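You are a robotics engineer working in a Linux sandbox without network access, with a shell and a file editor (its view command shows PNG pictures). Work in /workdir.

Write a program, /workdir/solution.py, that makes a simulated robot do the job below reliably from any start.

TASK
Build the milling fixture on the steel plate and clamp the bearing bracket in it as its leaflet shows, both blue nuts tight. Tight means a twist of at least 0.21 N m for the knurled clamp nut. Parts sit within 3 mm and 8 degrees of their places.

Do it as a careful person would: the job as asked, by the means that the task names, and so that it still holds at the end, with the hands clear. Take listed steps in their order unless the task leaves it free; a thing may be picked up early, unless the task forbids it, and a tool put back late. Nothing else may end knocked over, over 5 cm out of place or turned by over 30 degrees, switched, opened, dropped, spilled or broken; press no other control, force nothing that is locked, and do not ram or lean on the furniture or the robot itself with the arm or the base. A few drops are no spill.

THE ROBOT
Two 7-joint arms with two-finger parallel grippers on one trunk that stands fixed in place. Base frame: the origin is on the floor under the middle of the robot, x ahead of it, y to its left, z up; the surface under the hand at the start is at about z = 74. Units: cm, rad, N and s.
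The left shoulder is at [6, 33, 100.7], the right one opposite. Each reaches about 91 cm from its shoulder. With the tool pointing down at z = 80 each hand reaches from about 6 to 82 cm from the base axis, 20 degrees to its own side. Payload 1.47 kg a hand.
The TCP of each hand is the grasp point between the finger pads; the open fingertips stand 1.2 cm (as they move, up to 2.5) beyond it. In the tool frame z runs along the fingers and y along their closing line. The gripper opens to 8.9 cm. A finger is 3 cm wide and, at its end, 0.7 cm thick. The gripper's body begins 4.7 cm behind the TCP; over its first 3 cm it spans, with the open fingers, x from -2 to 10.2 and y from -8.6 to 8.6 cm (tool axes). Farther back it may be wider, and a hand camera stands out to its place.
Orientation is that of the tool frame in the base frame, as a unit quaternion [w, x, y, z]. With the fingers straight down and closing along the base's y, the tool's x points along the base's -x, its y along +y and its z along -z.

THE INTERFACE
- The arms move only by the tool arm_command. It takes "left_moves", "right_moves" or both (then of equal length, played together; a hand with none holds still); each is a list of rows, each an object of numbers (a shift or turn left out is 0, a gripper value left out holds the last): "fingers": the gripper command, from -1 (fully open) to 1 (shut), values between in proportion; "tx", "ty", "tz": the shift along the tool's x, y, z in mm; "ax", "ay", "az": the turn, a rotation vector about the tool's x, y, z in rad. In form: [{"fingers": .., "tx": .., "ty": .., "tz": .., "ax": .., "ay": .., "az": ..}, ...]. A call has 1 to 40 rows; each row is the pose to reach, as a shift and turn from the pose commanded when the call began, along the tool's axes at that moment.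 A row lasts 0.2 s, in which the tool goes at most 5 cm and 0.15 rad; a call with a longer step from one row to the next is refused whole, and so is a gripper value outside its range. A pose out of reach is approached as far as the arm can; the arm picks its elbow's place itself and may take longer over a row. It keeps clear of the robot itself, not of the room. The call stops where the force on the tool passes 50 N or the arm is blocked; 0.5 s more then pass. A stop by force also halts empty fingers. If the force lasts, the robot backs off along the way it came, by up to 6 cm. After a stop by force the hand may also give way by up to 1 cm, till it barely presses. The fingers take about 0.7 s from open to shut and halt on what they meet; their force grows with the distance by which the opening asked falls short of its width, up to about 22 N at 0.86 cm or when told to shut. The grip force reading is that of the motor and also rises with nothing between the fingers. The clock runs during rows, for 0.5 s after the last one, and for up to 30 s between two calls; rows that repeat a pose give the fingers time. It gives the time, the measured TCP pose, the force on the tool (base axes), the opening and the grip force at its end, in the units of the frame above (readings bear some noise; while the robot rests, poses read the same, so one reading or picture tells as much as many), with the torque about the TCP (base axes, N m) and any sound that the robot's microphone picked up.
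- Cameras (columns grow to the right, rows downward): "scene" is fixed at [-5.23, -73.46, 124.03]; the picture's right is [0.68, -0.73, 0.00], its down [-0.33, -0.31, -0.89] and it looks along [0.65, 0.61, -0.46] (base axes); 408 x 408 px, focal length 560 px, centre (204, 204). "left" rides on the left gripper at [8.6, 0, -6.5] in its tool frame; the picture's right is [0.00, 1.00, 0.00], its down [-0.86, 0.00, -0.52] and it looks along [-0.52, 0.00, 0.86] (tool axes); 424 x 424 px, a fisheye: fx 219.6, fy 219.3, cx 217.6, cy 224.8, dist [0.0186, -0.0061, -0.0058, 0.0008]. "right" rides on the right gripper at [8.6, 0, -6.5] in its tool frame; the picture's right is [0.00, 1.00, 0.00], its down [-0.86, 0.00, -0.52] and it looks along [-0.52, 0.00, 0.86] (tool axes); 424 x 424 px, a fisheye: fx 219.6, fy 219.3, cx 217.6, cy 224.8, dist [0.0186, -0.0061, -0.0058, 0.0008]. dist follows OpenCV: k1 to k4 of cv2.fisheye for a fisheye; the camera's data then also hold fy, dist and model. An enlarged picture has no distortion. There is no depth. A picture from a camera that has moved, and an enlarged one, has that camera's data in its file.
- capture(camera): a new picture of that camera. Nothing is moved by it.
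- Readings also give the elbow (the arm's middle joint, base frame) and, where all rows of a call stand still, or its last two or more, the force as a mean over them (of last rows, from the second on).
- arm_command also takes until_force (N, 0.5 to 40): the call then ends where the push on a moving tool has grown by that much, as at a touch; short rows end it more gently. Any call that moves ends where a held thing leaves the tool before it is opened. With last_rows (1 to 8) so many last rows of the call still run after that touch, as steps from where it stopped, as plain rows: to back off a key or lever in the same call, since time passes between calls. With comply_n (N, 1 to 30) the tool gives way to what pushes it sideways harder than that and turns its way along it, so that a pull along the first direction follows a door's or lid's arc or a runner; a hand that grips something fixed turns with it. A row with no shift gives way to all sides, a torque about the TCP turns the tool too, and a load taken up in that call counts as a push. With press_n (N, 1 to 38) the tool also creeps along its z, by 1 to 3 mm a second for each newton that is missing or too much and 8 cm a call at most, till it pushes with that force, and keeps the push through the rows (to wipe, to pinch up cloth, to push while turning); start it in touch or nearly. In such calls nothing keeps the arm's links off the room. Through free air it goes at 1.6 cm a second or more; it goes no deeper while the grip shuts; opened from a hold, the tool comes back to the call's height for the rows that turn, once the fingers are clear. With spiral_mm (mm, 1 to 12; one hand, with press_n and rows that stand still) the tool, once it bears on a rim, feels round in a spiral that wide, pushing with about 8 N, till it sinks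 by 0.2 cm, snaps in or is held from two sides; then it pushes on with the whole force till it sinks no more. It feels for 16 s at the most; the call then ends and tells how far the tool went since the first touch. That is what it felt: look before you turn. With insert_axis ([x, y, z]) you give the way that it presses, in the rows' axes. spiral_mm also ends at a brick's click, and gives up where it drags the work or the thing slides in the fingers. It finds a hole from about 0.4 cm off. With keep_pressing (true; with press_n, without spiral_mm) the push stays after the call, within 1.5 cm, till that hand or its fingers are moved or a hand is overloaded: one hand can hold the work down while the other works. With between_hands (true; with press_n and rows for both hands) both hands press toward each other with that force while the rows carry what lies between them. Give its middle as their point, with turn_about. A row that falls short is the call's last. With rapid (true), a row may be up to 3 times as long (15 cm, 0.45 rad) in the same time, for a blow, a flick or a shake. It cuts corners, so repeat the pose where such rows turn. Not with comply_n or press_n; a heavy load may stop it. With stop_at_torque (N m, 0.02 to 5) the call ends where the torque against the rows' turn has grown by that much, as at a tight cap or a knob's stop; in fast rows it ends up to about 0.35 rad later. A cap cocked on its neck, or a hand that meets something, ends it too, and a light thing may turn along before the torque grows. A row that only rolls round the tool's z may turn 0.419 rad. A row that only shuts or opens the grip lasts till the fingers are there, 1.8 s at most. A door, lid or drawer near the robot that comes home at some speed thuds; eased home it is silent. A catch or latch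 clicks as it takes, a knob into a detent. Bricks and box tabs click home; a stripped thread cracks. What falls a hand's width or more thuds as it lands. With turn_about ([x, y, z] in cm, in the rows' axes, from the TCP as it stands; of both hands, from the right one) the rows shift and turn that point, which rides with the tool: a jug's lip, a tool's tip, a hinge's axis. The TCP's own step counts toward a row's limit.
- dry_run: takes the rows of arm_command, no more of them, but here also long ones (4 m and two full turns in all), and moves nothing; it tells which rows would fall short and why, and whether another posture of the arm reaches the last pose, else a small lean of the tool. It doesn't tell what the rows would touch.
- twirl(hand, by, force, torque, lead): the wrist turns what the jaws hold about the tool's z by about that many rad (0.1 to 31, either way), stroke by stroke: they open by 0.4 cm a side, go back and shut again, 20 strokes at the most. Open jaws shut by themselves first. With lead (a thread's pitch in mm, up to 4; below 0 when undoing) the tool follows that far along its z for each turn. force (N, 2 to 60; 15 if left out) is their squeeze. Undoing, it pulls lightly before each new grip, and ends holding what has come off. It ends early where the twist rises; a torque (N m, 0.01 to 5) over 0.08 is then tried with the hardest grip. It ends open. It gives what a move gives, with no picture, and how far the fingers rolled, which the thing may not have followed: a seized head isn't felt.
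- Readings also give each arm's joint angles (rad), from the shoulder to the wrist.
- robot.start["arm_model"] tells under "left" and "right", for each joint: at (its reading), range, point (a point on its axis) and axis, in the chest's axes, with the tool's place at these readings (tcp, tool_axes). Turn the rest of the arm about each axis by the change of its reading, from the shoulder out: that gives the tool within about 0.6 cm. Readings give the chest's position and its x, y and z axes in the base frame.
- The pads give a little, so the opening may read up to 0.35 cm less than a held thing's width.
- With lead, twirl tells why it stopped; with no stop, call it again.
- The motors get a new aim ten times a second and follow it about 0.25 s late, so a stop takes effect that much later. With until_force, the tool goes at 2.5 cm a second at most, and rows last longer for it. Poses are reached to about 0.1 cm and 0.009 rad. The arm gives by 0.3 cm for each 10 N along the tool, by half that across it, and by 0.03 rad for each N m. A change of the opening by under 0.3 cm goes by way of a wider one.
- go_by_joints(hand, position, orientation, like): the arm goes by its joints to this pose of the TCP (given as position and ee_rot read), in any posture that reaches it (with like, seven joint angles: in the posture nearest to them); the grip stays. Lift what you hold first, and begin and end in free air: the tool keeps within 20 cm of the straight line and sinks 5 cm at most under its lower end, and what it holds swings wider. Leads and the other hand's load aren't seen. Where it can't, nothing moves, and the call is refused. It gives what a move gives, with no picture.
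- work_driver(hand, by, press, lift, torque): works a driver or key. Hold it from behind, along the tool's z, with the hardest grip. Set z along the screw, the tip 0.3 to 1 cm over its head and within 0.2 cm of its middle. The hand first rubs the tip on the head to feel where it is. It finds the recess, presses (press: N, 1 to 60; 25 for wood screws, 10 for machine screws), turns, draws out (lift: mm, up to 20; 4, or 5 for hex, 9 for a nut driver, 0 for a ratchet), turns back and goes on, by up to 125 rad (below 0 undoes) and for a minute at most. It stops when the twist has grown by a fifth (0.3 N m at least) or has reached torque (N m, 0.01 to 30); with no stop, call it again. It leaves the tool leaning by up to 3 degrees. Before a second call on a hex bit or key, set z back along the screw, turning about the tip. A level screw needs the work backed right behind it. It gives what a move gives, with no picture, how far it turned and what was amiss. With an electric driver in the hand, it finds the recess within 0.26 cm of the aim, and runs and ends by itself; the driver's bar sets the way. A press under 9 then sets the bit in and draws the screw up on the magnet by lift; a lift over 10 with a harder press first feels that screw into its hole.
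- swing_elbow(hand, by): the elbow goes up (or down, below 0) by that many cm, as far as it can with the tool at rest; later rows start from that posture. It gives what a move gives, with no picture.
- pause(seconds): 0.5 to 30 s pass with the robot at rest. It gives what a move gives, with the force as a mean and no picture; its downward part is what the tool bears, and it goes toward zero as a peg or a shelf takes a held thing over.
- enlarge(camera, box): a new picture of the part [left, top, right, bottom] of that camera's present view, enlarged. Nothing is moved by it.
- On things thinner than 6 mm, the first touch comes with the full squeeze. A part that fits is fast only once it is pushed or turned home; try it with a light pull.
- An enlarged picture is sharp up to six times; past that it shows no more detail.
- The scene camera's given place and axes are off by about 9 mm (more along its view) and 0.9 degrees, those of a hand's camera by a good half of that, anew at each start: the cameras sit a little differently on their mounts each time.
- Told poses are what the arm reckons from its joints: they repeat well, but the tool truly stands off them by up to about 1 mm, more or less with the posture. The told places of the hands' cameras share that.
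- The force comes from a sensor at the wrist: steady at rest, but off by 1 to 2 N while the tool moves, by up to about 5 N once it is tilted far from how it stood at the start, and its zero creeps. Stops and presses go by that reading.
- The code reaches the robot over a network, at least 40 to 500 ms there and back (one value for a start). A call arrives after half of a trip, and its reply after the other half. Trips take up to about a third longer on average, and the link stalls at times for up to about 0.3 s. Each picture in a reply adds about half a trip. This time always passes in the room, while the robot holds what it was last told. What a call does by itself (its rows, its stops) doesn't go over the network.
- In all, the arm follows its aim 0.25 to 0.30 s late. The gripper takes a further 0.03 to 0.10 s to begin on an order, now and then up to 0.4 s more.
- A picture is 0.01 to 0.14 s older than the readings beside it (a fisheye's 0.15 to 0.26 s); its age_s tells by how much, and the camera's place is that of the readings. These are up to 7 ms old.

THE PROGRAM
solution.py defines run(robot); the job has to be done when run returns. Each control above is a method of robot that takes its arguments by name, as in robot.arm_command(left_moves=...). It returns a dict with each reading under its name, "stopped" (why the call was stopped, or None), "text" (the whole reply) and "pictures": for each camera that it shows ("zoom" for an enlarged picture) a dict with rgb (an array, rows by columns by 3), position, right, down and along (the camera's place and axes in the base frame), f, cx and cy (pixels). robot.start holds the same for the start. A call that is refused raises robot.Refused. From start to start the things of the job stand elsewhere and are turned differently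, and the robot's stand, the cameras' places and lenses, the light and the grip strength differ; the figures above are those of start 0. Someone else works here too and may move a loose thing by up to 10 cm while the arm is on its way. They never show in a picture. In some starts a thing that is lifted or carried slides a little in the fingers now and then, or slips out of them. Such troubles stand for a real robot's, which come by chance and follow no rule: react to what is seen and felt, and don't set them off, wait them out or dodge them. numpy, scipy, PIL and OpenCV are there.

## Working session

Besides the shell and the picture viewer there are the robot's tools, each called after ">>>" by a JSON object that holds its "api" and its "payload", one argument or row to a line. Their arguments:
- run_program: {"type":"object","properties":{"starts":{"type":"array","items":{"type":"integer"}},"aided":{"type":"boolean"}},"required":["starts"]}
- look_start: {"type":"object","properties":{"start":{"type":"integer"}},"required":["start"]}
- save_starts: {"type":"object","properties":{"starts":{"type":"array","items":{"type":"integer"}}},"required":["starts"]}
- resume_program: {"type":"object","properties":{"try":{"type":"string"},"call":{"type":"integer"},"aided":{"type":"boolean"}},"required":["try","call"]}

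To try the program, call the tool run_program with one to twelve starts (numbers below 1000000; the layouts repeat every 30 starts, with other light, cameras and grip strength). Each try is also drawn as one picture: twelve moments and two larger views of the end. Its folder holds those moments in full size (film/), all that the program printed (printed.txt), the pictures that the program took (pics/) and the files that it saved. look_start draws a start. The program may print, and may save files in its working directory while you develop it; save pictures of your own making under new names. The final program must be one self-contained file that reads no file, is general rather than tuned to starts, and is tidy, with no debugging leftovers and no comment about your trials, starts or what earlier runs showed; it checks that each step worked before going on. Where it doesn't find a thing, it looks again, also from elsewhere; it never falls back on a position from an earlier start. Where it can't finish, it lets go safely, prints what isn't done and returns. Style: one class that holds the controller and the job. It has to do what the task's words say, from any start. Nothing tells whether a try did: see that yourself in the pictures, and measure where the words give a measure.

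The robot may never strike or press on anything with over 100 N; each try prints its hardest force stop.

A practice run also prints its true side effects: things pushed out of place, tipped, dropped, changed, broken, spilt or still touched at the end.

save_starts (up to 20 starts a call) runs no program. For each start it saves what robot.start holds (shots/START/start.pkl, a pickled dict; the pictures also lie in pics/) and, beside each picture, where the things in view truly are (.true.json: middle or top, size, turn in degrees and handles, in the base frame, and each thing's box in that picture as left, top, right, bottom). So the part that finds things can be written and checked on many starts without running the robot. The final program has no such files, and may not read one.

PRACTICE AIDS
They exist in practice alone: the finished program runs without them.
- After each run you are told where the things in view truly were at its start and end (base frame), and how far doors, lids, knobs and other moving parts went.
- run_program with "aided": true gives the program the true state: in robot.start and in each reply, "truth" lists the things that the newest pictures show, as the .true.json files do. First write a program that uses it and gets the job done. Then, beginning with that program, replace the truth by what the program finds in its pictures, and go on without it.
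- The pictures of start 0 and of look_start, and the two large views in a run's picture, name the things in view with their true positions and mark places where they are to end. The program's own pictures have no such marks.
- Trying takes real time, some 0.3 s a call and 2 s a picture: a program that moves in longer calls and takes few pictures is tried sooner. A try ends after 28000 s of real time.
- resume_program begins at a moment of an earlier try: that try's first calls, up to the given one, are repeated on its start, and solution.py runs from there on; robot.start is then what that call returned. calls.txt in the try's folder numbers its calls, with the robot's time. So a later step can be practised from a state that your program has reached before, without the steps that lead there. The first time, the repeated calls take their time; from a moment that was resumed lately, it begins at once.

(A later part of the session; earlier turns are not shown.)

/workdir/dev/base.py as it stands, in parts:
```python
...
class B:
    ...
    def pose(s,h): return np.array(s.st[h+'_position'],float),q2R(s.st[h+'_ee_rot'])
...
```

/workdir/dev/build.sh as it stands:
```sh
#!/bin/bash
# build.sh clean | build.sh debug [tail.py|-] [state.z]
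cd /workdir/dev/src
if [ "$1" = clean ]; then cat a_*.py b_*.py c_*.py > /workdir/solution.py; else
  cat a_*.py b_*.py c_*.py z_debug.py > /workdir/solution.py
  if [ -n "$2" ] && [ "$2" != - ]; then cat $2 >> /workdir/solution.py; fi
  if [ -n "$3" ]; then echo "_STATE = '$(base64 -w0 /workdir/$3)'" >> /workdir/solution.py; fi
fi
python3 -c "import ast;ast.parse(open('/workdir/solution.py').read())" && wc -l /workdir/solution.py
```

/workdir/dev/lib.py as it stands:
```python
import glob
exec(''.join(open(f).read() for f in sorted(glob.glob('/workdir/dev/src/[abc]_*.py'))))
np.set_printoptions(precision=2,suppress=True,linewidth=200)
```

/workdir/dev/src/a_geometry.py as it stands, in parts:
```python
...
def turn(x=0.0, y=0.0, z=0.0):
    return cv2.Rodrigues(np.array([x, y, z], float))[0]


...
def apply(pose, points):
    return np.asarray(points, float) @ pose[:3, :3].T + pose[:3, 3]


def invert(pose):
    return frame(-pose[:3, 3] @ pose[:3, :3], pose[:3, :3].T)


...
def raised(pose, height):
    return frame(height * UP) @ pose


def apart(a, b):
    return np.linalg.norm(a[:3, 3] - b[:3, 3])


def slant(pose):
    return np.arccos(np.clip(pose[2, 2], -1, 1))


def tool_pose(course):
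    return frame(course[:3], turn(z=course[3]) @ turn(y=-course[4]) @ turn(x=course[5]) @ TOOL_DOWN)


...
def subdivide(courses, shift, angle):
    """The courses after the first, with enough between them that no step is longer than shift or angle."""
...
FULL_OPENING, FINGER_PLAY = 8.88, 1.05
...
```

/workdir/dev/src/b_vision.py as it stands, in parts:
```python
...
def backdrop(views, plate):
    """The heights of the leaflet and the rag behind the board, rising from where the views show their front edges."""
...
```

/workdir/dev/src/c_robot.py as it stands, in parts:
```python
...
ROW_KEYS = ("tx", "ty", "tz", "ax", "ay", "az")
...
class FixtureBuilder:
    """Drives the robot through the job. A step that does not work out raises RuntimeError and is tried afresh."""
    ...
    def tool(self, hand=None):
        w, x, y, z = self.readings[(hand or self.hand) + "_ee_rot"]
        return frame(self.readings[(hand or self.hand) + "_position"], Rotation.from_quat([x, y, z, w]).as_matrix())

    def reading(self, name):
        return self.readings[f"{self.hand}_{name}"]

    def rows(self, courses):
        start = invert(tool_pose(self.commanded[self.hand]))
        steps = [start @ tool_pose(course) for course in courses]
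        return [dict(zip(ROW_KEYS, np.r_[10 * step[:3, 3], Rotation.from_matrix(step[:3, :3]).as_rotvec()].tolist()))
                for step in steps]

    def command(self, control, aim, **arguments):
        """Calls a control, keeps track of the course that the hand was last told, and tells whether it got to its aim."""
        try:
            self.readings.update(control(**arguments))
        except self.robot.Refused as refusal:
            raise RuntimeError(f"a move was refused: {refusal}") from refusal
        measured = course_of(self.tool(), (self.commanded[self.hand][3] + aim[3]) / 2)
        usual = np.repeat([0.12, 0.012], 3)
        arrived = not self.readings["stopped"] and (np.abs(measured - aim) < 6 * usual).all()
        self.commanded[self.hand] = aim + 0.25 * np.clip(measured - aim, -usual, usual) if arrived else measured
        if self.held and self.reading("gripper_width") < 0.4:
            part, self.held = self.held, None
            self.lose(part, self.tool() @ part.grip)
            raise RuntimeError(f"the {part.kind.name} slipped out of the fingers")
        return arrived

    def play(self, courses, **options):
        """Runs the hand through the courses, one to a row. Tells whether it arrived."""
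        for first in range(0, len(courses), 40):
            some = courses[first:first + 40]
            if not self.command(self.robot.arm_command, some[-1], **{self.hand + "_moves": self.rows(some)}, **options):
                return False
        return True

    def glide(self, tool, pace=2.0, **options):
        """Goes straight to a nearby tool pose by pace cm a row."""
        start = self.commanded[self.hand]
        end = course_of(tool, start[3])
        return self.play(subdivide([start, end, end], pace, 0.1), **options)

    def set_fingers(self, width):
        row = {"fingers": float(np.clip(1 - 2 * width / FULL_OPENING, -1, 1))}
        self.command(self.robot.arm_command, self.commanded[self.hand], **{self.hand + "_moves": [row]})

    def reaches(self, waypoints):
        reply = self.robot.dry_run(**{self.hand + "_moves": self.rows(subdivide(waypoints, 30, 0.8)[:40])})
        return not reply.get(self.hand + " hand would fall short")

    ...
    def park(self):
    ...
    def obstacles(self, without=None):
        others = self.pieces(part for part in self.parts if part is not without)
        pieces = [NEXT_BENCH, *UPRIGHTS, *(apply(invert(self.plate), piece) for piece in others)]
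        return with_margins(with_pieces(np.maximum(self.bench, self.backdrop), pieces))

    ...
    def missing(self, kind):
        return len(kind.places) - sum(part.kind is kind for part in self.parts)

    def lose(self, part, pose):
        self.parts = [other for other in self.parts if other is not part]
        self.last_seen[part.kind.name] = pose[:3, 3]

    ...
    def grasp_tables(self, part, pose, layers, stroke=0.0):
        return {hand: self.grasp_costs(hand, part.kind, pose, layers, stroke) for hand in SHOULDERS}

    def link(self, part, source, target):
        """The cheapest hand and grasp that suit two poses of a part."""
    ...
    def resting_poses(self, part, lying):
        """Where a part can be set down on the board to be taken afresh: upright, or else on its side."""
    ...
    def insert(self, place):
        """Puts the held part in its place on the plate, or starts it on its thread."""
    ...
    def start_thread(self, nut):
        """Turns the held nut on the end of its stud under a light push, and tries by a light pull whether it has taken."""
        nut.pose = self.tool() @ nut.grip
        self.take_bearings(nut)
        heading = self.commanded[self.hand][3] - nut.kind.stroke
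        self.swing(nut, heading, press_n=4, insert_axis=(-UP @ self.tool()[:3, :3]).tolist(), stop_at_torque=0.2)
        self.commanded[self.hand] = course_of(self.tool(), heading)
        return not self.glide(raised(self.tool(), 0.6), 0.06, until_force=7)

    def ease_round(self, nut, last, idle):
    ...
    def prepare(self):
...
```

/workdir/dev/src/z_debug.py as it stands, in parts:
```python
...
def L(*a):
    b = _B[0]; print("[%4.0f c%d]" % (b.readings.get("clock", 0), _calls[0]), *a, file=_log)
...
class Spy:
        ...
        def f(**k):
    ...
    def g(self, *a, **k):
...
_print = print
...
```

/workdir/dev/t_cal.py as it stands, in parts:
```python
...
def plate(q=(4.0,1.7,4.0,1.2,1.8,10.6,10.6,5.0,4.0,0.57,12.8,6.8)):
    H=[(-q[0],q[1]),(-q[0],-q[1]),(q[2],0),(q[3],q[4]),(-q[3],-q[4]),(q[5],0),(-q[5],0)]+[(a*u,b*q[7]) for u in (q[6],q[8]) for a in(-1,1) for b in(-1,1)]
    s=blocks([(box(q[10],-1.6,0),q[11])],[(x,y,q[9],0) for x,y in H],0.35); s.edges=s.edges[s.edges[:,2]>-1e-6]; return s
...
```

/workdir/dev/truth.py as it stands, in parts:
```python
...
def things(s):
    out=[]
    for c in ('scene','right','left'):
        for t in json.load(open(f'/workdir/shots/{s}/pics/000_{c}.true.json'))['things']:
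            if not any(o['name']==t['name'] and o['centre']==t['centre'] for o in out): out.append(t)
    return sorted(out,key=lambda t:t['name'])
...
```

```bash
cd /workdir/dev; cat > st.py <<'E'
import sys,time; sys.path.insert(0,'/workdir/dev')
from lib import *; import pickle,zlib,glob
class R: start=pickle.load(open('/workdir/shots/0/start.pkl','rb'))
B=FixtureBuilder(R); KIT=B.kit
def load(path):
    st=pickle.loads(zlib.decompress(open(path,'rb').read())); st.pop('lens'); st.pop('calls'); held=st.pop('held')
    B.__dict__.update(st); B.backdrop=B.backdrop.astype(np.float32); B.parts=[Record(**dict(p,kind=KIT[p['kind']])) for p in st['parts']]; B.held=None
def first_state(d): return min(glob.glob(d+'/state_*.z'),key=lambda f:int(f.split('_')[-1][:-2]))
def pitches(k,t): return {h:sorted(set(int(round(np.degrees(np.arctan2(g[0,2],-g[2,2])))) for g in k.grasps.tools[np.isfinite(t[h].costs)])) for h in t}
def diag(part,goal,V=0):
    layers=B.obstacles(part); k=part.kind
    here=B.grasp_tables(part,part.pose,layers); there=B.grasp_tables(part,goal,layers,k.stroke)
    print(k.name,part.pose[:3,3],part.pose[:3,2],'here',pitches(k,here)); print('  there',pitches(k,there))
    for lying in (0,1):
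        for r in B.resting_poses(part,lying):
            b=B.grasp_tables(part,r,layers); print('  rest',r[:3,3],r[:3,2],'%.1f %.1f'%(B.link(part,here,b).cost,B.link(part,b,there).cost), pitches(k,b) if V else '')
def show_map(name,layers=None):
    H=B.obstacles()[0] if layers is None else layers[0]
    cv2.imwrite(name,cv2.applyColorMap(cv2.flip(np.uint8(np.clip((H+2.9)*28,0,255)),0),cv2.COLORMAP_TURBO))
E
cat > /tmp/a.py <<'E'
import sys; sys.path.insert(0,'/workdir/dev')
from st import *
load('/workdir/runs/012_start47/state_272.z'); C=pickle.load(open('/workdir/runs/012_start47/cases.pkl','rb'))
p=Record(kind=KIT[0],pose=C[32]['pose'],placed=False,shown=1); B.parts.append(p); print(apply(invert(B.plate),p.pose[:3,3])); diag(p,B.plate@KIT[0].places[2]); show_map('/tmp/m.png')
im=cv2.imread('/tmp/m.png'); o=cv2.imread('/workdir/runs/012_start47/o032_identify.jpg'); cv2.imwrite('/tmp/m.png',np.vstack([im[:330,:720],o]))
E
python3 /tmp/a.py; grep -E 'until_force|carry' ../runs/012_start42/log.txt | grep -A1 -E 'carry \[6[12].* 79\.9' | cut -c1-200
```

```text
[-12.25  21.92  -1.9 ]
rest pad [84.    9.28 74.9 ] [ 0.44 -0.9  -0.  ] here {'right': [], 'left': []}
  there {'right': [-50, -40, -30, -20, -10, 0, 10, 20, 30, 40, 50, 60], 'left': [-50, -40, -30, -20, -10, 0, 10, 20, 30, 40, 50, 60]}
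  rest [47.04 -2.83 76.1 ] [0. 0. 1.] inf 0.8 
  rest [47.04 -2.83 75.7 ] [-1.  0.  0.] inf inf 
  rest [47.04 -2.83 75.7 ] [-0.71 -0.7   0.  ] inf inf 
  rest [47.04 -2.83 75.7 ] [-0. -1.  0.] inf inf 
  rest [47.04 -2.83 75.7 ] [ 0.7  -0.71  0.  ] inf inf 
  rest [47.04 -2.83 75.7 ] [ 1. -0.  0.] inf inf 
  rest [47.04 -2.83 75.7 ] [0.71 0.7  0.  ] inf inf 
  rest [47.04 -2.83 75.7 ] [0. 1. 0.] inf inf 
  rest [47.04 -2.83 75.7 ] [-0.7   0.71  0.  ] inf inf 
[ 477 c297] carry [61.9  -2.93 79.9 ] T0 2.5 0.0 => [61.9  -2.93 79.9 ] T0 course [61.88 -2.92 84.16 -0.    0.   -0.  ] cpu0.1
[ 479 c301]      arm_command {'until_force': 6} -> [62.02 -2.98 81.7 ] F [-1.1  0.4  3. ] M [0.25 0.14 0.02] w 5.59 g 27.7 | None
```

View /tmp/m.png

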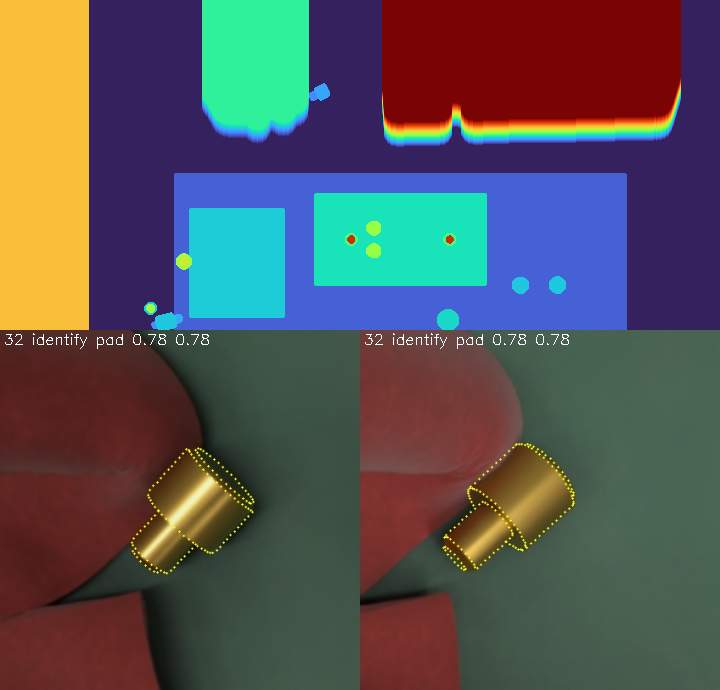

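```bash
cd /workdir/dev/src; rm -f x_*.py; python3 - <<'E'
import re
p='c_robot.py'; s=open(p).read()
s=s.replace('''        start = invert(tool_pose(self.commanded[self.hand]))
        steps = [start @ tool_pose(course) for course in courses]
        return [dict(zip(ROW_KEYS, np.r_[10 * step[:3, 3], Rotation.from_matrix(step[:3, :3]).as_rotvec()].tolist()))
                for step in steps]
''','''        """The courses as rows of the arm's commands, with turns that run on smoothly past half a turn."""
        rows, last = [], np.zeros(3)
        for course in courses:
            step = invert(tool_pose(self.commanded[self.hand])) @ tool_pose(course)
            short = Rotation.from_matrix(step[:3, :3]).as_rotvec()
            long = short * (1 - 2 * np.pi / (np.linalg.norm(short) + 1e-9))
            last = short if np.linalg.norm(short - last) <= np.linalg.norm(long - last) else long
            rows.append(dict(zip(ROW_KEYS, np.r_[10 * step[:3, 3], last].tolist())))
        return rows
''')
s=s.replace('''        return not self.glide(raised(self.tool(), 0.6), 0.06, until_force=7)
''','''        before = self.tool()
        self.glide(raised(before, 1.2), 0.08, until_force=7)
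        return apart(self.tool(), before) < 0.4
''')
s=s.replace('''            self.lose(part, self.tool() @ part.grip)
            raise RuntimeError(f"the {part.kind.name} slipped''','''            self.lose(part, self.tool() @ part.grip)
            self.set_fingers(part.width + FINGER_PLAY)
            raise RuntimeError(f"the {part.kind.name} slipped''')
open(p,'w').write(s)
E
cat > x_prep.py <<'E'
def _main(b):
    b.prepare()
    b.park()
    b.hand = "right"; b.park()
    c = b.commanded["right"].copy(); a = c.copy(); a[3] += 2.3; z = c.copy(); z[3] -= 2.3
    b.play(subdivide([c, a], 4, 0.14)); L("J", b.reading("joint angles"), b.reaches([a, z]))
    L("arrived", b.play(subdivide([a, z], 4, 0.14)), b.reading("joint angles"))
    _print([b.missing(k) for k in b.kit])
E
cd /workdir; dev/build.sh debug x_prep.py
```

```text
1497 /workdir/solution.py
```

>>> {"api": "run_program", "payload": {
  "starts": [90,100,103,105,108,111,113,117,118,119,96,112],
  "aided": true
}}

```text
start 90: the program ran to its end; ended at 305 s after 198 calls; force stops 0; side effects: none; picture: runs/013_start90/film.png
truly, at the start (base frame, cm): rest pad middle [51.7, 5.2, 76.1], turned -72.0 degrees; rest pad middle [44.3, 10.4, 76.1], turned -47.0 degrees; rest pad middle [60.3, 26.5, 75.3], turned 18.0 degrees; locating pin middle [75.6, 11.8, 74.7], turned -90.0 degrees; locating pin middle [49.3, 0.7, 76.9], turned -32.0 degrees; heel post middle [72.2, 27.4, 76.2], turned -82.0 degrees; heel post middle [39.1, 2.5, 76.2], turned -123.0 degrees; bearing bracket middle [42.7, -39.3, 76.5], turned -170.0 degrees; clamping strap middle [40.7, -26.1, 75.1], turned -81.0 degrees; thick washer middle [55.0, -26.0, 75.9], turned -90.0 degrees; clamping strap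 middle [60.6, -37.9, 75.4], turned -170.0 degrees; thick washer middle [55.0, -31.5, 75.9], turned -90.0 degrees; knurled clamp nut middle [49.3, -23.3, 75.7], turned 111.0 degrees; knurled clamp nut middle [43.8, -10.9, 75.7], turned 163.0 degrees; fixture plate middle [62.0, -8.0, 78.3], turned -90.0 degrees; fixture kit board middle [57.0, -8.0, 75.2], turned -90.0 degrees
truly, at the end (base frame, cm): rest pad middle [51.7, 5.2, 76.1], turned -72.0 degrees; rest pad middle [44.3, 10.4, 76.1], turned -47.0 degrees; rest pad middle [60.3, 26.5, 75.3], turned 18.0 degrees; locating pin middle [75.6, 11.8, 74.7], turned -90.0 degrees; locating pin middle [49.3, 0.7, 76.9], turned -32.0 degrees; heel post middle [72.2, 27.4, 76.2], turned -82.0 degrees; heel post middle [39.1, 2.5, 76.2], turned -123.0 degrees; bearing bracket middle [42.7, -39.3, 76.5], turned -170.0 degrees; clamping strap middle [40.7, -26.1, 75.1], turned -81.0 degrees; thick washer middle [55.0, -26.0, 75.9], turned -90.0 degrees; clamping strap middle [60.6, -37.9, 75.4], turned -170.0 degrees; thick washer middle [55.0, -31.5, 75.9], turned -90.0 degrees; knurled clamp nut middle [49.3, -23.3, 75.7], turned 111.0 degrees; knurled clamp nut middle [43.8, -10.9, 75.7], turned 163.0 degrees; fixed jaw middle [66.0, 49.2, 75.1], turned 92.0 degrees; sliding jaw middle [66.0, 42.8, 75.1], turned 92.0 degrees
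[0, 0, 0, 0, 0, 0, 0]
placed 0 cpu 91 events 0

start 100: the program ran to its end; ended at 307 s after 171 calls; force stops 0; side effects: none; picture: runs/013_start100/film.png
truly, at the start (base frame, cm): rest pad middle [81.6, -11.6, 76.1], turned 88.0 degrees; rest pad middle [53.7, -8.9, 76.1], turned 119.0 degrees; rest pad middle [52.5, 13.4, 76.1], turned -178.0 degrees; locating pin middle [70.8, 2.2, 75.6], turned -7.0 degrees; locating pin middle [58.7, 7.0, 76.9], turned -16.0 degrees; heel post middle [58.7, 17.7, 77.0], turned -174.0 degrees; heel post middle [57.2, -12.0, 77.0], turned -92.0 degrees; bearing bracket middle [57.6, -0.7, 76.5], turned 169.0 degrees; clamping strap middle [62.6, -43.1, 75.4], turned 86.0 degrees; thick washer middle [65.0, -31.0, 75.9], turned -90.0 degrees; clamping strap middle [79.7, -36.6, 75.4], turned 58.0 degrees; thick washer middle [65.0, -36.5, 75.9], turned -90.0 degrees; knurled clamp nut middle [56.4, -20.8, 75.7], turned -139.0 degrees; knurled clamp nut middle [74.3, -48.4, 75.3], turned 140.0 degrees; fixture plate middle [72.0, -13.0, 78.3], turned -90.0 degrees; fixture kit board middle [67.0, -13.0, 75.2], turned -90.0 degrees
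truly, at the end (base frame, cm): rest pad middle [81.6, -11.6, 76.1], turned 88.0 degrees; rest pad middle [53.7, -8.9, 76.1], turned 119.0 degrees; rest pad middle [52.5, 13.4, 76.1], turned -178.0 degrees; locating pin middle [70.8, 2.2, 75.6], turned -7.0 degrees; locating pin middle [58.7, 7.0, 76.9], turned -16.0 degrees; heel post middle [58.7, 17.7, 77.0], turned -174.0 degrees; heel post middle [57.2, -12.0, 77.0], turned -92.0 degrees; bearing bracket middle [57.6, -0.7, 76.5], turned 169.0 degrees; clamping strap middle [62.6, -43.1, 75.4], turned 86.0 degrees; thick washer middle [65.0, -31.0, 75.9], turned -90.0 degrees; clamping strap middle [79.7, -36.6, 75.4], turned 58.0 degrees; thick washer middle [65.0, -36.5, 75.9], turned -90.0 degrees; knurled clamp nut middle [56.4, -20.8, 75.7], turned -139.0 degrees; knurled clamp nut middle [74.3, -48.4, 75.3], turned 140.0 degrees; fixed jaw middle [76.0, 44.2, 75.1], turned 92.0 degrees; sliding jaw middle [76.0, 37.8, 75.1], turned 92.0 degrees
[0, 0, 0, 0, 0, 0, 0]
placed 0 cpu 80 events 0

start 103: the program ran to its end; ended at 287 s after 166 calls; force stops 0; side effects: none; picture: runs/013_start103/film.png
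truly, at the start (base frame, cm): rest pad middle [49.9, 32.2, 75.3], turned 51.0 degrees; rest pad middle [49.9, 4.1, 76.1], turned 94.0 degrees; rest pad middle [62.7, 33.4, 75.3], turned -18.0 degrees; locating pin middle [73.3, 20.5, 76.9], turned -105.0 degrees; locating pin middle [80.3, 21.3, 74.7], turned 90.0 degrees; heel post middle [73.1, 17.1, 77.0], turned 81.0 degrees; heel post middle [57.1, 31.9, 75.2], turned -9.0 degrees; bearing bracket middle [50.0, 17.2, 76.5], turned 102.0 degrees; clamping strap middle [65.4, -22.3, 75.4], turned 116.0 degrees; thick washer middle [60.0, -21.0, 75.9], turned -90.0 degrees; clamping strap middle [68.3, -34.1, 75.4], turned -64.0 degrees; thick washer middle [60.0, -26.5, 75.9], turned -90.0 degrees; knurled clamp nut middle [51.8, -9.4, 75.7], turned -76.0 degrees; knurled clamp nut middle [56.3, -4.2, 75.7], turned 77.0 degrees; fixture kit board middle [62.0, -3.0, 75.2], turned -90.0 degrees; fixture plate middle [67.0, -3.0, 78.3], turned -90.0 degrees
truly, at the end (base frame, cm): rest pad middle [49.9, 32.2, 75.3], turned 51.0 degrees; rest pad middle [49.9, 4.1, 76.1], turned 94.0 degrees; rest pad middle [62.7, 33.4, 75.3], turned -18.0 degrees; locating pin middle [73.3, 20.5, 76.9], turned -105.0 degrees; locating pin middle [80.3, 21.3, 74.7], turned 90.0 degrees; heel post middle [73.1, 17.1, 77.0], turned 81.0 degrees; heel post middle [57.1, 31.9, 75.2], turned -9.0 degrees; bearing bracket middle [50.0, 17.2, 76.5], turned 102.0 degrees; clamping strap middle [65.4, -22.3, 75.4], turned 116.0 degrees; thick washer middle [60.0, -21.0, 75.9], turned -90.0 degrees; clamping strap middle [68.3, -34.1, 75.4], turned -64.0 degrees; thick washer middle [60.0, -26.5, 75.9], turned -90.0 degrees; knurled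 clamp nut middle [51.8, -9.4, 75.7], turned -76.0 degrees; knurled clamp nut middle [56.3, -4.2, 75.7], turned 77.0 degrees; fixed jaw middle [71.0, 54.2, 75.1], turned 92.0 degrees; sliding jaw middle [71.0, 47.8, 75.1], turned 92.0 degrees
[0, 0, 0, 0, 0, 0, 0]
placed 0 cpu 69 events 0

start 105: the program ran to its end; ended at 304 s after 172 calls; force stops 0; side effects: none; picture: runs/013_start105/film.png
truly, at the start (base frame, cm): rest pad middle [48.8, 21.9, 76.1], turned 158.0 degrees; rest pad middle [60.5, 37.9, 75.3], turned 139.0 degrees; rest pad middle [39.6, 0.6, 74.9], turned -104.0 degrees; locating pin middle [69.3, 28.2, 76.9], turned -103.0 degrees; locating pin middle [75.0, 18.7, 74.7], turned 82.0 degrees; heel post middle [48.1, 38.1, 76.2], turned 30.0 degrees; heel post middle [66.3, 36.9, 76.2], turned -11.0 degrees; bearing bracket middle [43.9, 11.3, 76.5], turned -21.0 degrees; clamping strap middle [69.8, -31.3, 75.4], turned -5.0 degrees; thick washer middle [55.0, -16.0, 75.9], turned -90.0 degrees; clamping strap middle [41.9, -12.6, 75.4], turned -127.0 degrees; thick washer middle [55.0, -21.5, 75.9], turned -90.0 degrees; knurled clamp nut middle [44.1, -28.6, 75.7], turned -127.0 degrees; knurled clamp nut middle [51.2, -28.2, 75.7], turned -173.0 degrees; fixture plate middle [62.0, 2.0, 78.3], turned -90.0 degrees; fixture kit board middle [57.0, 2.0, 75.2], turned -90.0 degrees
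truly, at the end (base frame, cm): rest pad middle [48.8, 21.9, 76.1], turned 158.0 degrees; rest pad middle [60.5, 37.9, 75.3], turned 139.0 degrees; rest pad middle [39.6, 0.6, 74.9], turned -104.0 degrees; locating pin middle [69.3, 28.2, 76.9], turned -103.0 degrees; locating pin middle [75.0, 18.7, 74.7], turned 82.0 degrees; heel post middle [48.1, 38.1, 76.2], turned 30.0 degrees; heel post middle [66.3, 36.9, 76.2], turned -11.0 degrees; bearing bracket middle [43.9, 11.3, 76.5], turned -21.0 degrees; clamping strap middle [69.8, -31.3, 75.4], turned -5.0 degrees; thick washer middle [55.0, -16.0, 75.9], turned -90.0 degrees; clamping strap middle [41.9, -12.6, 75.4], turned -127.0 degrees; thick washer middle [55.0, -21.5, 75.9], turned -90.0 degrees; knurled clamp nut middle [44.1, -28.6, 75.7], turned -127.0 degrees; knurled clamp nut middle [51.2, -28.2, 75.7], turned -173.0 degrees; fixed jaw middle [66.0, 59.2, 75.1], turned 92.0 degrees; sliding jaw middle [66.0, 52.8, 75.1], turned 92.0 degrees
[0, 0, 0, 0, 0, 0, 0]
placed 0 cpu 74 events 0

start 108: the program ran to its end; ended at 360 s after 212 calls; force stops 0; side effects: none; picture: runs/013_start108/film.png
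truly, at the start (base frame, cm): rest pad middle [38.2, 16.9, 75.3], turned -169.0 degrees; rest pad middle [66.0, 37.4, 75.3], turned -119.0 degrees; rest pad middle [71.7, 14.0, 76.1], turned 59.0 degrees; locating pin middle [58.0, 38.6, 76.1], turned 104.0 degrees; locating pin middle [39.1, 9.1, 76.1], turned -106.0 degrees; heel post middle [66.4, 41.2, 76.2], turned 162.0 degrees; heel post middle [51.3, 6.3, 77.0], turned -135.0 degrees; bearing bracket middle [43.3, 31.1, 76.5], turned -106.0 degrees; clamping strap middle [39.4, -1.9, 74.6], turned -77.0 degrees; thick washer middle [55.0, -16.0, 75.9], turned -90.0 degrees; clamping strap middle [66.2, -32.1, 75.3], turned 156.0 degrees; thick washer middle [55.0, -21.5, 75.9], turned -90.0 degrees; knurled clamp nut middle [48.5, -12.2, 75.7], turned -114.0 degrees; knurled clamp nut middle [42.9, -21.8, 75.7], turned -115.0 degrees; fixture plate middle [62.0, 2.0, 78.3], turned -90.0 degrees; fixture kit board middle [57.0, 2.0, 75.2], turned -90.0 degrees
truly, at the end (base frame, cm): rest pad middle [38.2, 16.9, 75.3], turned -169.0 degrees; rest pad middle [66.0, 37.4, 75.3], turned -119.0 degrees; rest pad middle [71.7, 14.0, 76.1], turned 59.0 degrees; locating pin middle [58.0, 38.6, 76.1], turned 104.0 degrees; locating pin middle [39.1, 9.1, 76.1], turned -106.0 degrees; heel post middle [66.4, 41.2, 76.2], turned 162.0 degrees; heel post middle [51.3, 6.3, 77.0], turned -135.0 degrees; bearing bracket middle [43.3, 31.1, 76.5], turned -106.0 degrees; clamping strap middle [39.4, -1.9, 74.6], turned -77.0 degrees; thick washer middle [55.0, -16.0, 75.9], turned -90.0 degrees; clamping strap middle [66.2, -32.1, 75.3], turned 156.0 degrees; thick washer middle [55.0, -21.5, 75.9], turned -90.0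 degrees; knurled clamp nut middle [48.5, -12.2, 75.7], turned -114.0 degrees; knurled clamp nut middle [42.9, -21.8, 75.7], turned -115.0 degrees; fixed jaw middle [66.0, 59.2, 75.1], turned 92.0 degrees; sliding jaw middle [66.0, 52.8, 75.1], turned 92.0 degrees
[0, 1, 0, 0, 0, 0, 0]
placed 0 cpu 90 events 0

start 111: the program ran to its end; ended at 313 s after 169 calls; force stops 0; side effects: none; picture: runs/013_start111/film.png
truly, at the start (base frame, cm): rest pad middle [74.0, 22.6, 76.1], turned -28.0 degrees; rest pad middle [61.5, 28.5, 76.1], turned 78.0 degrees; rest pad middle [63.8, 44.9, 75.3], turned -36.0 degrees; locating pin middle [59.3, 24.0, 76.9], turned 28.0 degrees; locating pin middle [55.6, 18.5, 76.1], turned 53.0 degrees; heel post middle [85.4, 26.3, 77.0], turned -29.0 degrees; heel post middle [74.3, 45.1, 76.2], turned -125.0 degrees; bearing bracket middle [58.1, 3.3, 76.5], turned 38.0 degrees; clamping strap middle [74.1, -20.4, 75.4], turned -96.0 degrees; thick washer middle [70.0, -11.0, 75.9], turned -90.0 degrees; clamping strap middle [58.8, -8.9, 75.4], turned -102.0 degrees; thick washer middle [70.0, -16.5, 75.9], turned -90.0 degrees; knurled clamp nut middle [69.1, -21.9, 75.7], turned -150.0 degrees; knurled clamp nut middle [61.7, 16.3, 75.7], turned -71.0 degrees
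truly, at the end (base frame, cm): rest pad middle [74.0, 22.6, 76.1], turned -28.0 degrees; rest pad middle [61.5, 28.5, 76.1], turned 78.0 degrees; rest pad middle [63.8, 44.9, 75.3], turned -36.0 degrees; locating pin middle [59.3, 24.0, 76.9], turned 28.0 degrees; locating pin middle [55.6, 18.5, 76.1], turned 53.0 degrees; heel post middle [85.4, 26.3, 77.0], turned -29.0 degrees; heel post middle [74.3, 45.1, 76.2], turned -125.0 degrees; bearing bracket middle [58.1, 3.3, 76.5], turned 38.0 degrees; clamping strap middle [74.1, -20.4, 75.4], turned -96.0 degrees; thick washer middle [70.0, -11.0, 75.9], turned -90.0 degrees; clamping strap middle [58.8, -8.9, 75.4], turned -102.0 degrees; thick washer middle [70.0, -16.5, 75.9], turned -90.0 degrees; knurled clamp nut middle [69.1, -21.9, 75.7], turned -150.0 degrees; knurled clamp nut middle [61.7, 16.3, 75.7], turned -71.0 degrees; sliding jaw middle [81.0, 57.8, 75.1], turned 92.0 degrees; fixed jaw middle [81.0, 64.2, 75.1], turned 92.0 degrees
[0, 0, 0, 0, 0, 0, 0]
placed 0 cpu 74 events 0

start 113: the program ran to its end; ended at 298 s after 167 calls; force stops 0; side effects: none; picture: runs/013_start113/film.png
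truly, at the start (base frame, cm): rest pad middle [70.8, 31.6, 76.1], turned 52.0 degrees; rest pad middle [43.8, 7.8, 76.1], turned -106.0 degrees; rest pad middle [43.7, 34.3, 76.1], turned -89.0 degrees; locating pin middle [73.6, 11.6, 76.1], turned 102.0 degrees; locating pin middle [62.0, 36.8, 76.1], turned 83.0 degrees; heel post middle [68.6, 18.2, 77.0], turned 74.0 degrees; heel post middle [47.5, 31.7, 75.8], turned 90.0 degrees; bearing bracket middle [46.8, 15.0, 76.5], turned -162.0 degrees; clamping strap middle [54.5, -29.8, 75.4], turned 54.0 degrees; thick washer middle [55.0, -16.0, 75.9], turned -90.0 degrees; clamping strap middle [68.7, -23.7, 75.4], turned 4.0 degrees; thick washer middle [55.0, -21.5, 75.9], turned -90.0 degrees; knurled clamp nut middle [48.5, 0.8, 75.7], turned 115.0 degrees; knurled clamp nut middle [42.8, -25.5, 75.7], turned -95.0 degrees; fixture plate middle [62.0, 2.0, 78.3], turned -90.0 degrees; fixture kit board middle [57.0, 2.0, 75.2], turned -90.0 degrees
truly, at the end (base frame, cm): rest pad middle [70.8, 31.6, 76.1], turned 52.0 degrees; rest pad middle [43.8, 7.8, 76.1], turned -106.0 degrees; rest pad middle [43.7, 34.3, 76.1], turned -89.0 degrees; locating pin middle [73.6, 11.6, 76.1], turned 102.0 degrees; locating pin middle [62.0, 36.8, 76.1], turned 83.0 degrees; heel post middle [68.6, 18.2, 77.0], turned 74.0 degrees; heel post middle [47.5, 31.7, 75.8], turned 90.0 degrees; bearing bracket middle [46.8, 15.0, 76.5], turned -162.0 degrees; clamping strap middle [54.5, -29.8, 75.4], turned 54.0 degrees; thick washer middle [55.0, -16.0, 75.9], turned -90.0 degrees; clamping strap middle [68.7, -23.7, 75.4], turned 4.0 degrees; thick washer middle [55.0, -21.5, 75.9], turned -90.0 degrees; knurled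 clamp nut middle [48.5, 0.8, 75.7], turned 115.0 degrees; knurled clamp nut middle [42.8, -25.5, 75.7], turned -95.0 degrees; fixed jaw middle [66.0, 59.2, 75.1], turned 92.0 degrees; sliding jaw middle [66.0, 52.8, 75.1], turned 92.0 degrees
[0, 0, 0, 0, 0, 0, 0]
placed 0 cpu 70 events 0

start 117: the program ran to its end; ended at 317 s after 169 calls; force stops 0; side effects: none; picture: runs/013_start117/film.png
truly, at the start (base frame, cm): rest pad middle [56.9, 17.1, 76.1], turned -112.0 degrees; rest pad middle [62.2, 22.7, 76.1], turned 64.0 degrees; rest pad middle [53.9, 30.0, 76.1], turned -68.0 degrees; locating pin middle [53.3, 34.3, 76.9], turned -4.0 degrees; locating pin middle [67.5, 45.1, 74.8], turned 18.0 degrees; heel post middle [74.4, 43.0, 76.2], turned -30.0 degrees; heel post middle [52.4, 37.8, 75.8], turned -90.0 degrees; bearing bracket middle [50.0, 14.9, 76.5], turned -92.0 degrees; clamping strap middle [50.1, 3.7, 75.4], turned 12.0 degrees; thick washer middle [60.0, -11.0, 75.9], turned -90.0 degrees; clamping strap middle [45.4, -13.1, 75.1], turned 127.0 degrees; thick washer middle [60.0, -16.5, 75.9], turned -90.0 degrees; knurled clamp nut middle [79.4, 2.2, 75.4], turned -88.0 degrees; knurled clamp nut middle [53.2, -3.8, 75.7], turned -111.0 degrees; fixture kit board middle [62.0, 7.0, 75.2], turned -90.0 degrees; fixture plate middle [67.0, 7.0, 78.3], turned -90.0 degrees
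truly, at the end (base frame, cm): rest pad middle [56.9, 17.1, 76.1], turned -112.0 degrees; rest pad middle [62.2, 22.7, 76.1], turned 64.0 degrees; rest pad middle [53.9, 30.0, 76.1], turned -68.0 degrees; locating pin middle [53.3, 34.3, 76.9], turned -4.0 degrees; locating pin middle [67.5, 45.1, 74.8], turned 18.0 degrees; heel post middle [74.4, 43.0, 76.2], turned -30.0 degrees; heel post middle [52.4, 37.8, 75.8], turned -90.0 degrees; bearing bracket middle [50.0, 14.9, 76.5], turned -92.0 degrees; clamping strap middle [50.1, 3.7, 75.4], turned 12.0 degrees; thick washer middle [60.0, -11.0, 75.9], turned -90.0 degrees; clamping strap middle [45.4, -13.1, 75.1], turned 127.0 degrees; thick washer middle [60.0, -16.5, 75.9], turned -90.0 degrees; knurled clamp nut middle [79.4, 2.2, 75.4], turned -88.0 degrees; knurled clamp nut middle [53.2, -3.8, 75.7], turned -111.0 degrees; sliding jaw middle [71.0, 57.8, 75.1], turned 92.0 degrees; fixed jaw middle [71.0, 64.2, 75.1], turned 92.0 degrees
[0, 0, 0, 0, 0, 0, 0]
placed 0 cpu 73 events 0

start 118: the program ran to its end; ended at 331 s after 198 calls; force stops 0; side effects: none; picture: runs/013_start118/film.png
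truly, at the start (base frame, cm): rest pad middle [57.7, 26.8, 75.3], turned 140.0 degrees; rest pad middle [48.5, 10.4, 76.1], turned -150.0 degrees; rest pad middle [48.9, 0.3, 76.1], turned 86.0 degrees; locating pin middle [70.9, 31.1, 76.1], turned 162.0 degrees; locating pin middle [80.6, 18.9, 74.7], turned -93.0 degrees; heel post middle [52.4, 10.8, 77.0], turned -22.0 degrees; heel post middle [50.4, 5.0, 77.0], turned -69.0 degrees; bearing bracket middle [53.5, -8.0, 76.5], turned -86.0 degrees; clamping strap middle [72.3, -26.0, 75.4], turned 36.0 degrees; thick washer middle [60.0, -26.0, 75.9], turned -90.0 degrees; clamping strap middle [49.3, -19.9, 75.4], turned -90.0 degrees; thick washer middle [60.0, -31.5, 75.9], turned -90.0 degrees; knurled clamp nut middle [45.8, -7.6, 75.0], turned 8.0 degrees; knurled clamp nut middle [72.5, -40.7, 75.7], turned -7.0 degrees; fixture kit board middle [62.0, -8.0, 75.2], turned -90.0 degrees; fixture plate middle [67.0, -8.0, 78.3], turned -90.0 degrees
truly, at the end (base frame, cm): rest pad middle [57.7, 26.8, 75.3], turned 140.0 degrees; rest pad middle [48.5, 10.4, 76.1], turned -150.0 degrees; rest pad middle [48.9, 0.3, 76.1], turned 86.0 degrees; locating pin middle [70.9, 31.1, 76.1], turned 162.0 degrees; locating pin middle [80.6, 18.9, 74.7], turned -93.0 degrees; heel post middle [52.4, 10.8, 77.0], turned -22.0 degrees; heel post middle [50.4, 5.0, 77.0], turned -69.0 degrees; bearing bracket middle [53.5, -8.0, 76.5], turned -86.0 degrees; clamping strap middle [72.3, -26.0, 75.4], turned 36.0 degrees; thick washer middle [60.0, -26.0, 75.9], turned -90.0 degrees; clamping strap middle [49.3, -19.9, 75.4], turned -90.0 degrees; thick washer middle [60.0, -31.5, 75.9], turned -90.0 degrees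; knurled clamp nut middle [45.8, -7.6, 75.0], turned 8.0 degrees; knurled clamp nut middle [72.5, -40.7, 75.7], turned -7.0 degrees; fixed jaw middle [71.0, 49.2, 75.1], turned 92.0 degrees; sliding jaw middle [71.0, 42.8, 75.1], turned 92.0 degrees
[1, 0, 0, 0, 0, 0, 0]
placed 0 cpu 87 events 0

start 119: the program ran to its end; ended at 290 s after 163 calls; force stops 0; side effects: none; picture: runs/013_start119/film.png
truly, at the start (base frame, cm): rest pad middle [41.5, 7.3, 75.3], turned 57.0 degrees; rest pad middle [48.5, -22.1, 76.1], turned -92.0 degrees; rest pad middle [42.4, -20.6, 76.1], turned 15.0 degrees; locating pin middle [44.6, -1.2, 76.9], turned 5.0 degrees; locating pin middle [69.5, 14.1, 75.5], turned -90.0 degrees; heel post middle [64.4, 2.6, 77.0], turned 145.0 degrees; heel post middle [75.3, 10.5, 75.0], turned -91.0 degrees; bearing bracket middle [48.5, -13.0, 76.5], turned -86.0 degrees; clamping strap middle [64.8, -32.0, 75.4], turned 0.0 degrees; thick washer middle [55.0, -31.0, 75.9], turned -90.0 degrees; clamping strap middle [61.8, -38.9, 75.4], turned 101.0 degrees; thick washer middle [55.0, -36.5, 75.9], turned -90.0 degrees; knurled clamp nut middle [44.8, -27.1, 75.7], turned 167.0 degrees; knurled clamp nut middle [48.3, -42.9, 75.7], turned -5.0 degrees; fixture kit board middle [57.0, -13.0, 75.2], turned -90.0 degrees; fixture plate middle [62.0, -13.0, 78.3], turned -90.0 degrees
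truly, at the end (base frame, cm): rest pad middle [41.5, 7.3, 75.3], turned 57.0 degrees; rest pad middle [48.5, -22.1, 76.1], turned -92.0 degrees; rest pad middle [42.4, -20.6, 76.1], turned 15.0 degrees; locating pin middle [44.6, -1.2, 76.9], turned 5.0 degrees; locating pin middle [69.5, 14.1, 75.5], turned -90.0 degrees; heel post middle [64.4, 2.6, 77.0], turned 145.0 degrees; heel post middle [75.3, 10.5, 75.0], turned -91.0 degrees; bearing bracket middle [48.5, -13.0, 76.5], turned -86.0 degrees; clamping strap middle [64.8, -32.0, 75.4], turned 0.0 degrees; thick washer middle [55.0, -31.0, 75.9], turned -90.0 degrees; clamping strap middle [61.8, -38.9, 75.4], turned 101.0 degrees; thick washer middle [55.0, -36.5, 75.9], turned -90.0 degrees; knurled clamp nut middle [44.8, -27.1, 75.7], turned 167.0 degrees; knurled clamp nut middle [48.3, -42.9, 75.7], turned -5.0 degrees; fixed jaw middle [66.0, 44.2, 75.1], turned 92.0 degrees; sliding jaw middle [66.0, 37.8, 75.1], turned 92.0 degrees
[0, 0, 0, 0, 0, 0, 0]
placed 0 cpu 70 events 0

start 96: the program ran to its end; ended at 309 s after 167 calls; force stops 0; side effects: none; picture: runs/013_start96/film.png
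truly, at the start (base frame, cm): rest pad middle [49.6, 23.4, 74.9], turned -103.0 degrees; rest pad middle [74.4, 45.7, 75.3], turned 108.0 degrees; rest pad middle [55.7, 32.4, 76.1], turned -113.0 degrees; locating pin middle [62.9, 18.1, 76.9], turned 20.0 degrees; locating pin middle [68.7, 45.8, 76.1], turned 80.0 degrees; heel post middle [79.8, 28.5, 75.8], turned -90.0 degrees; heel post middle [68.5, 41.7, 76.2], turned 3.0 degrees; bearing bracket middle [54.7, 10.6, 76.5], turned 4.0 degrees; clamping strap middle [69.0, -24.5, 75.4], turned 39.0 degrees; thick washer middle [65.0, -11.0, 75.9], turned -90.0 degrees; clamping strap middle [77.3, -21.7, 75.4], turned -53.0 degrees; thick washer middle [65.0, -16.5, 75.9], turned -90.0 degrees; knurled clamp nut middle [51.1, -23.2, 75.0], turned 143.0 degrees; knurled clamp nut middle [61.7, -24.7, 75.7], turned 166.0 degrees; fixture kit board middle [67.0, 7.0, 75.2], turned -90.0 degrees; fixture plate middle [72.0, 7.0, 78.3], turned -90.0 degrees
truly, at the end (base frame, cm): rest pad middle [49.6, 23.4, 74.9], turned -103.0 degrees; rest pad middle [74.4, 45.7, 75.3], turned 108.0 degrees; rest pad middle [55.7, 32.4, 76.1], turned -113.0 degrees; locating pin middle [62.9, 18.1, 76.9], turned 20.0 degrees; locating pin middle [68.7, 45.8, 76.1], turned 80.0 degrees; heel post middle [79.8, 28.5, 75.8], turned -90.0 degrees; heel post middle [68.5, 41.7, 76.2], turned 3.0 degrees; bearing bracket middle [54.7, 10.6, 76.5], turned 4.0 degrees; clamping strap middle [69.0, -24.5, 75.4], turned 39.0 degrees; thick washer middle [65.0, -11.0, 75.9], turned -90.0 degrees; clamping strap middle [77.3, -21.7, 75.4], turned -53.0 degrees; thick washer middle [65.0, -16.5, 75.9], turned -90.0 degrees;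 knurled clamp nut middle [51.1, -23.2, 75.0], turned 143.0 degrees; knurled clamp nut middle [61.7, -24.7, 75.7], turned 166.0 degrees; sliding jaw middle [76.0, 57.8, 75.1], turned 92.0 degrees; fixed jaw middle [76.0, 64.2, 75.1], turned 92.0 degrees
[0, 0, 0, 0, 0, 0, 0]
placed 0 cpu 71 events 0

start 112: the program ran to its end; ended at 304 s after 192 calls; force stops 0; side effects: none; picture: runs/013_start112/film.png
truly, at the start (base frame, cm): rest pad middle [51.5, 30.6, 76.1], turned 167.0 degrees; rest pad middle [73.8, 19.5, 75.3], turned -46.0 degrees; rest pad middle [45.3, 27.4, 76.1], turned 126.0 degrees; locating pin middle [69.1, 35.4, 76.1], turned -107.0 degrees; locating pin middle [65.0, 31.9, 76.1], turned -19.0 degrees; heel post middle [56.9, 36.3, 76.2], turned 52.0 degrees; heel post middle [62.4, 35.7, 76.2], turned -91.0 degrees; bearing bracket middle [47.7, 6.4, 76.5], turned 19.0 degrees; clamping strap middle [46.0, -23.2, 75.4], turned -24.0 degrees; thick washer middle [55.0, -21.0, 75.9], turned -90.0 degrees; clamping strap middle [69.4, -33.4, 75.4], turned -38.0 degrees; thick washer middle [55.0, -26.5, 75.9], turned -90.0 degrees; knurled clamp nut middle [39.6, -12.1, 74.9], turned 70.0 degrees; knurled clamp nut middle [57.4, -38.3, 75.3], turned -19.0 degrees; fixture plate middle [62.0, -3.0, 78.3], turned -90.0 degrees; fixture kit board middle [57.0, -3.0, 75.2], turned -90.0 degrees
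truly, at the end (base frame, cm): rest pad middle [51.5, 30.6, 76.1], turned 167.0 degrees; rest pad middle [73.8, 19.5, 75.3], turned -46.0 degrees; rest pad middle [45.3, 27.4, 76.1], turned 126.0 degrees; locating pin middle [69.1, 35.4, 76.1], turned -107.0 degrees; locating pin middle [65.0, 31.9, 76.1], turned -19.0 degrees; heel post middle [56.9, 36.3, 76.2], turned 52.0 degrees; heel post middle [62.4, 35.7, 76.2], turned -91.0 degrees; bearing bracket middle [47.7, 6.4, 76.5], turned 19.0 degrees; clamping strap middle [46.0, -23.2, 75.4], turned -24.0 degrees; thick washer middle [55.0, -21.0, 75.9], turned -90.0 degrees; clamping strap middle [69.4, -33.4, 75.4], turned -38.0 degrees; thick washer middle [55.0, -26.5, 75.9], turned -90.0 degrees; knurled clamp nut middle [39.6, -12.1, 74.9], turned 70.0 degrees; knurled clamp nut middle [57.4, -38.3, 75.3], turned -19.0 degrees; fixed jaw middle [66.0, 54.2, 75.1], turned 92.0 degrees; sliding jaw middle [66.0, 47.8, 75.1], turned 92.0 degrees
[1, 0, 0, 0, 0, 0, 0]
placed 0 cpu 80 events 0
```

```bash
cd /workdir/dev
cat > t_states.py <<'E'
from st import *; from truth import things
for d in sorted(sum((glob.glob('/workdir/runs/%s*'%a) for a in sys.argv[1:]),[])):
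    s=int(d.split('start')[-1]); load(first_state(d)); T=things(s%30); o=[]; used=[]
    for p in B.parts:
        ts=[t for t in T if t['name'].split()[-1]==p.kind.name.split()[-1]]
        t=min(ts,key=lambda t:np.linalg.norm(p.pose[:3,3]-t['centre'])); e=p.pose[:3,3]-t['centre']; tl=np.degrees(slant(p.pose))
        if np.linalg.norm(e)<1.5: used.append(t)
        if np.abs(e).max()>.3 or abs(tl-t['tilt'])>4 or p.shown<.48: o.append('%s%s T%.0f/%d e%s s%.2f'%(p.kind.name.split()[-1],np.round(p.pose[:3,3]),tl,t['tilt'],e,p.shown))
    o+=['MISSED %s %s T%d'%(t['name'],t['centre'],t['tilt']) for t in T if t['name'].split()[-1] in [k.name.split()[-1] for k in KIT] and not any(t is u for u in used)]
    n=sum('identify' in l and 'shows' in l for l in open(d+'/log.txt'))
    print(s,s%30,'ids',n,' | '.join(o))
E
python3 t_states.py 013; grep -hE ' J \[|arrived' ../runs/013_start9*/log.txt | cut -c1-200 | head; grep -c dry: ../runs/013*/log.txt | tr '\n' ' '
```

```text
100 10 ids 15 pin[71.  2. 76.] T90/90 e[ 0.06 -0.02 -0.04] s0.41
103 13 ids 14 pin[80. 21. 75.] T90/90 e[ 0.12 -0.12  0.04] s0.43
105 15 ids 15 pin[75. 19. 75.] T90/90 e[0.05 0.2  0.04] s0.47
108 18 ids 21 MISSED locating pin [39.1, 9.1, 76.1] T0
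111 21 ids 15 
112 22 ids 18 MISSED rest pad [51.5, 30.6, 76.1] T0
113 23 ids 14 
117 27 ids 15 
118 28 ids 20 MISSED rest pad [57.7, 26.8, 75.3] T0
119 29 ids 14 post[75. 11. 75.] T90/90 e[0.09 0.14 0.01] s0.42
90 0 ids 20 nut[ 49. -23.  76.] T0/0 e[0.04 0.05 0.01] s0.48
96 6 ids 14 
[ 297 c197] J [-0.389, -0.077, -0.14, 2.032, -0.01, 1.185, -2.299] True
[ 305 c198] arrived True [-0.499, -0.079, -0.033, 2.033, -0.003, 1.182, 2.304]
[ 301 c166] J [-0.281, -0.073, -0.244, 2.028, -0.016, 1.189, -2.288] True
[ 309 c167] arrived True [-0.415, -0.075, -0.115, 2.032, -0.009, 1.185, 2.304]
../runs/013_start100/log.txt:0 ../runs/013_start103/log.txt:0 ../runs/013_start105/log.txt:0 ../runs/013_start108/log.txt:0 ../runs/013_start111/log.txt:0 ../runs/013_start112/log.txt:0 ../runs/013_start113/log.txt:0 ../runs/013_start117/log.txt:0 ../runs/013_start118/log.txt:0 ../runs/013_start119/log.txt:0 ../runs/013_start90/log.txt:0 ../runs/013_start96/log.txt:0 
```

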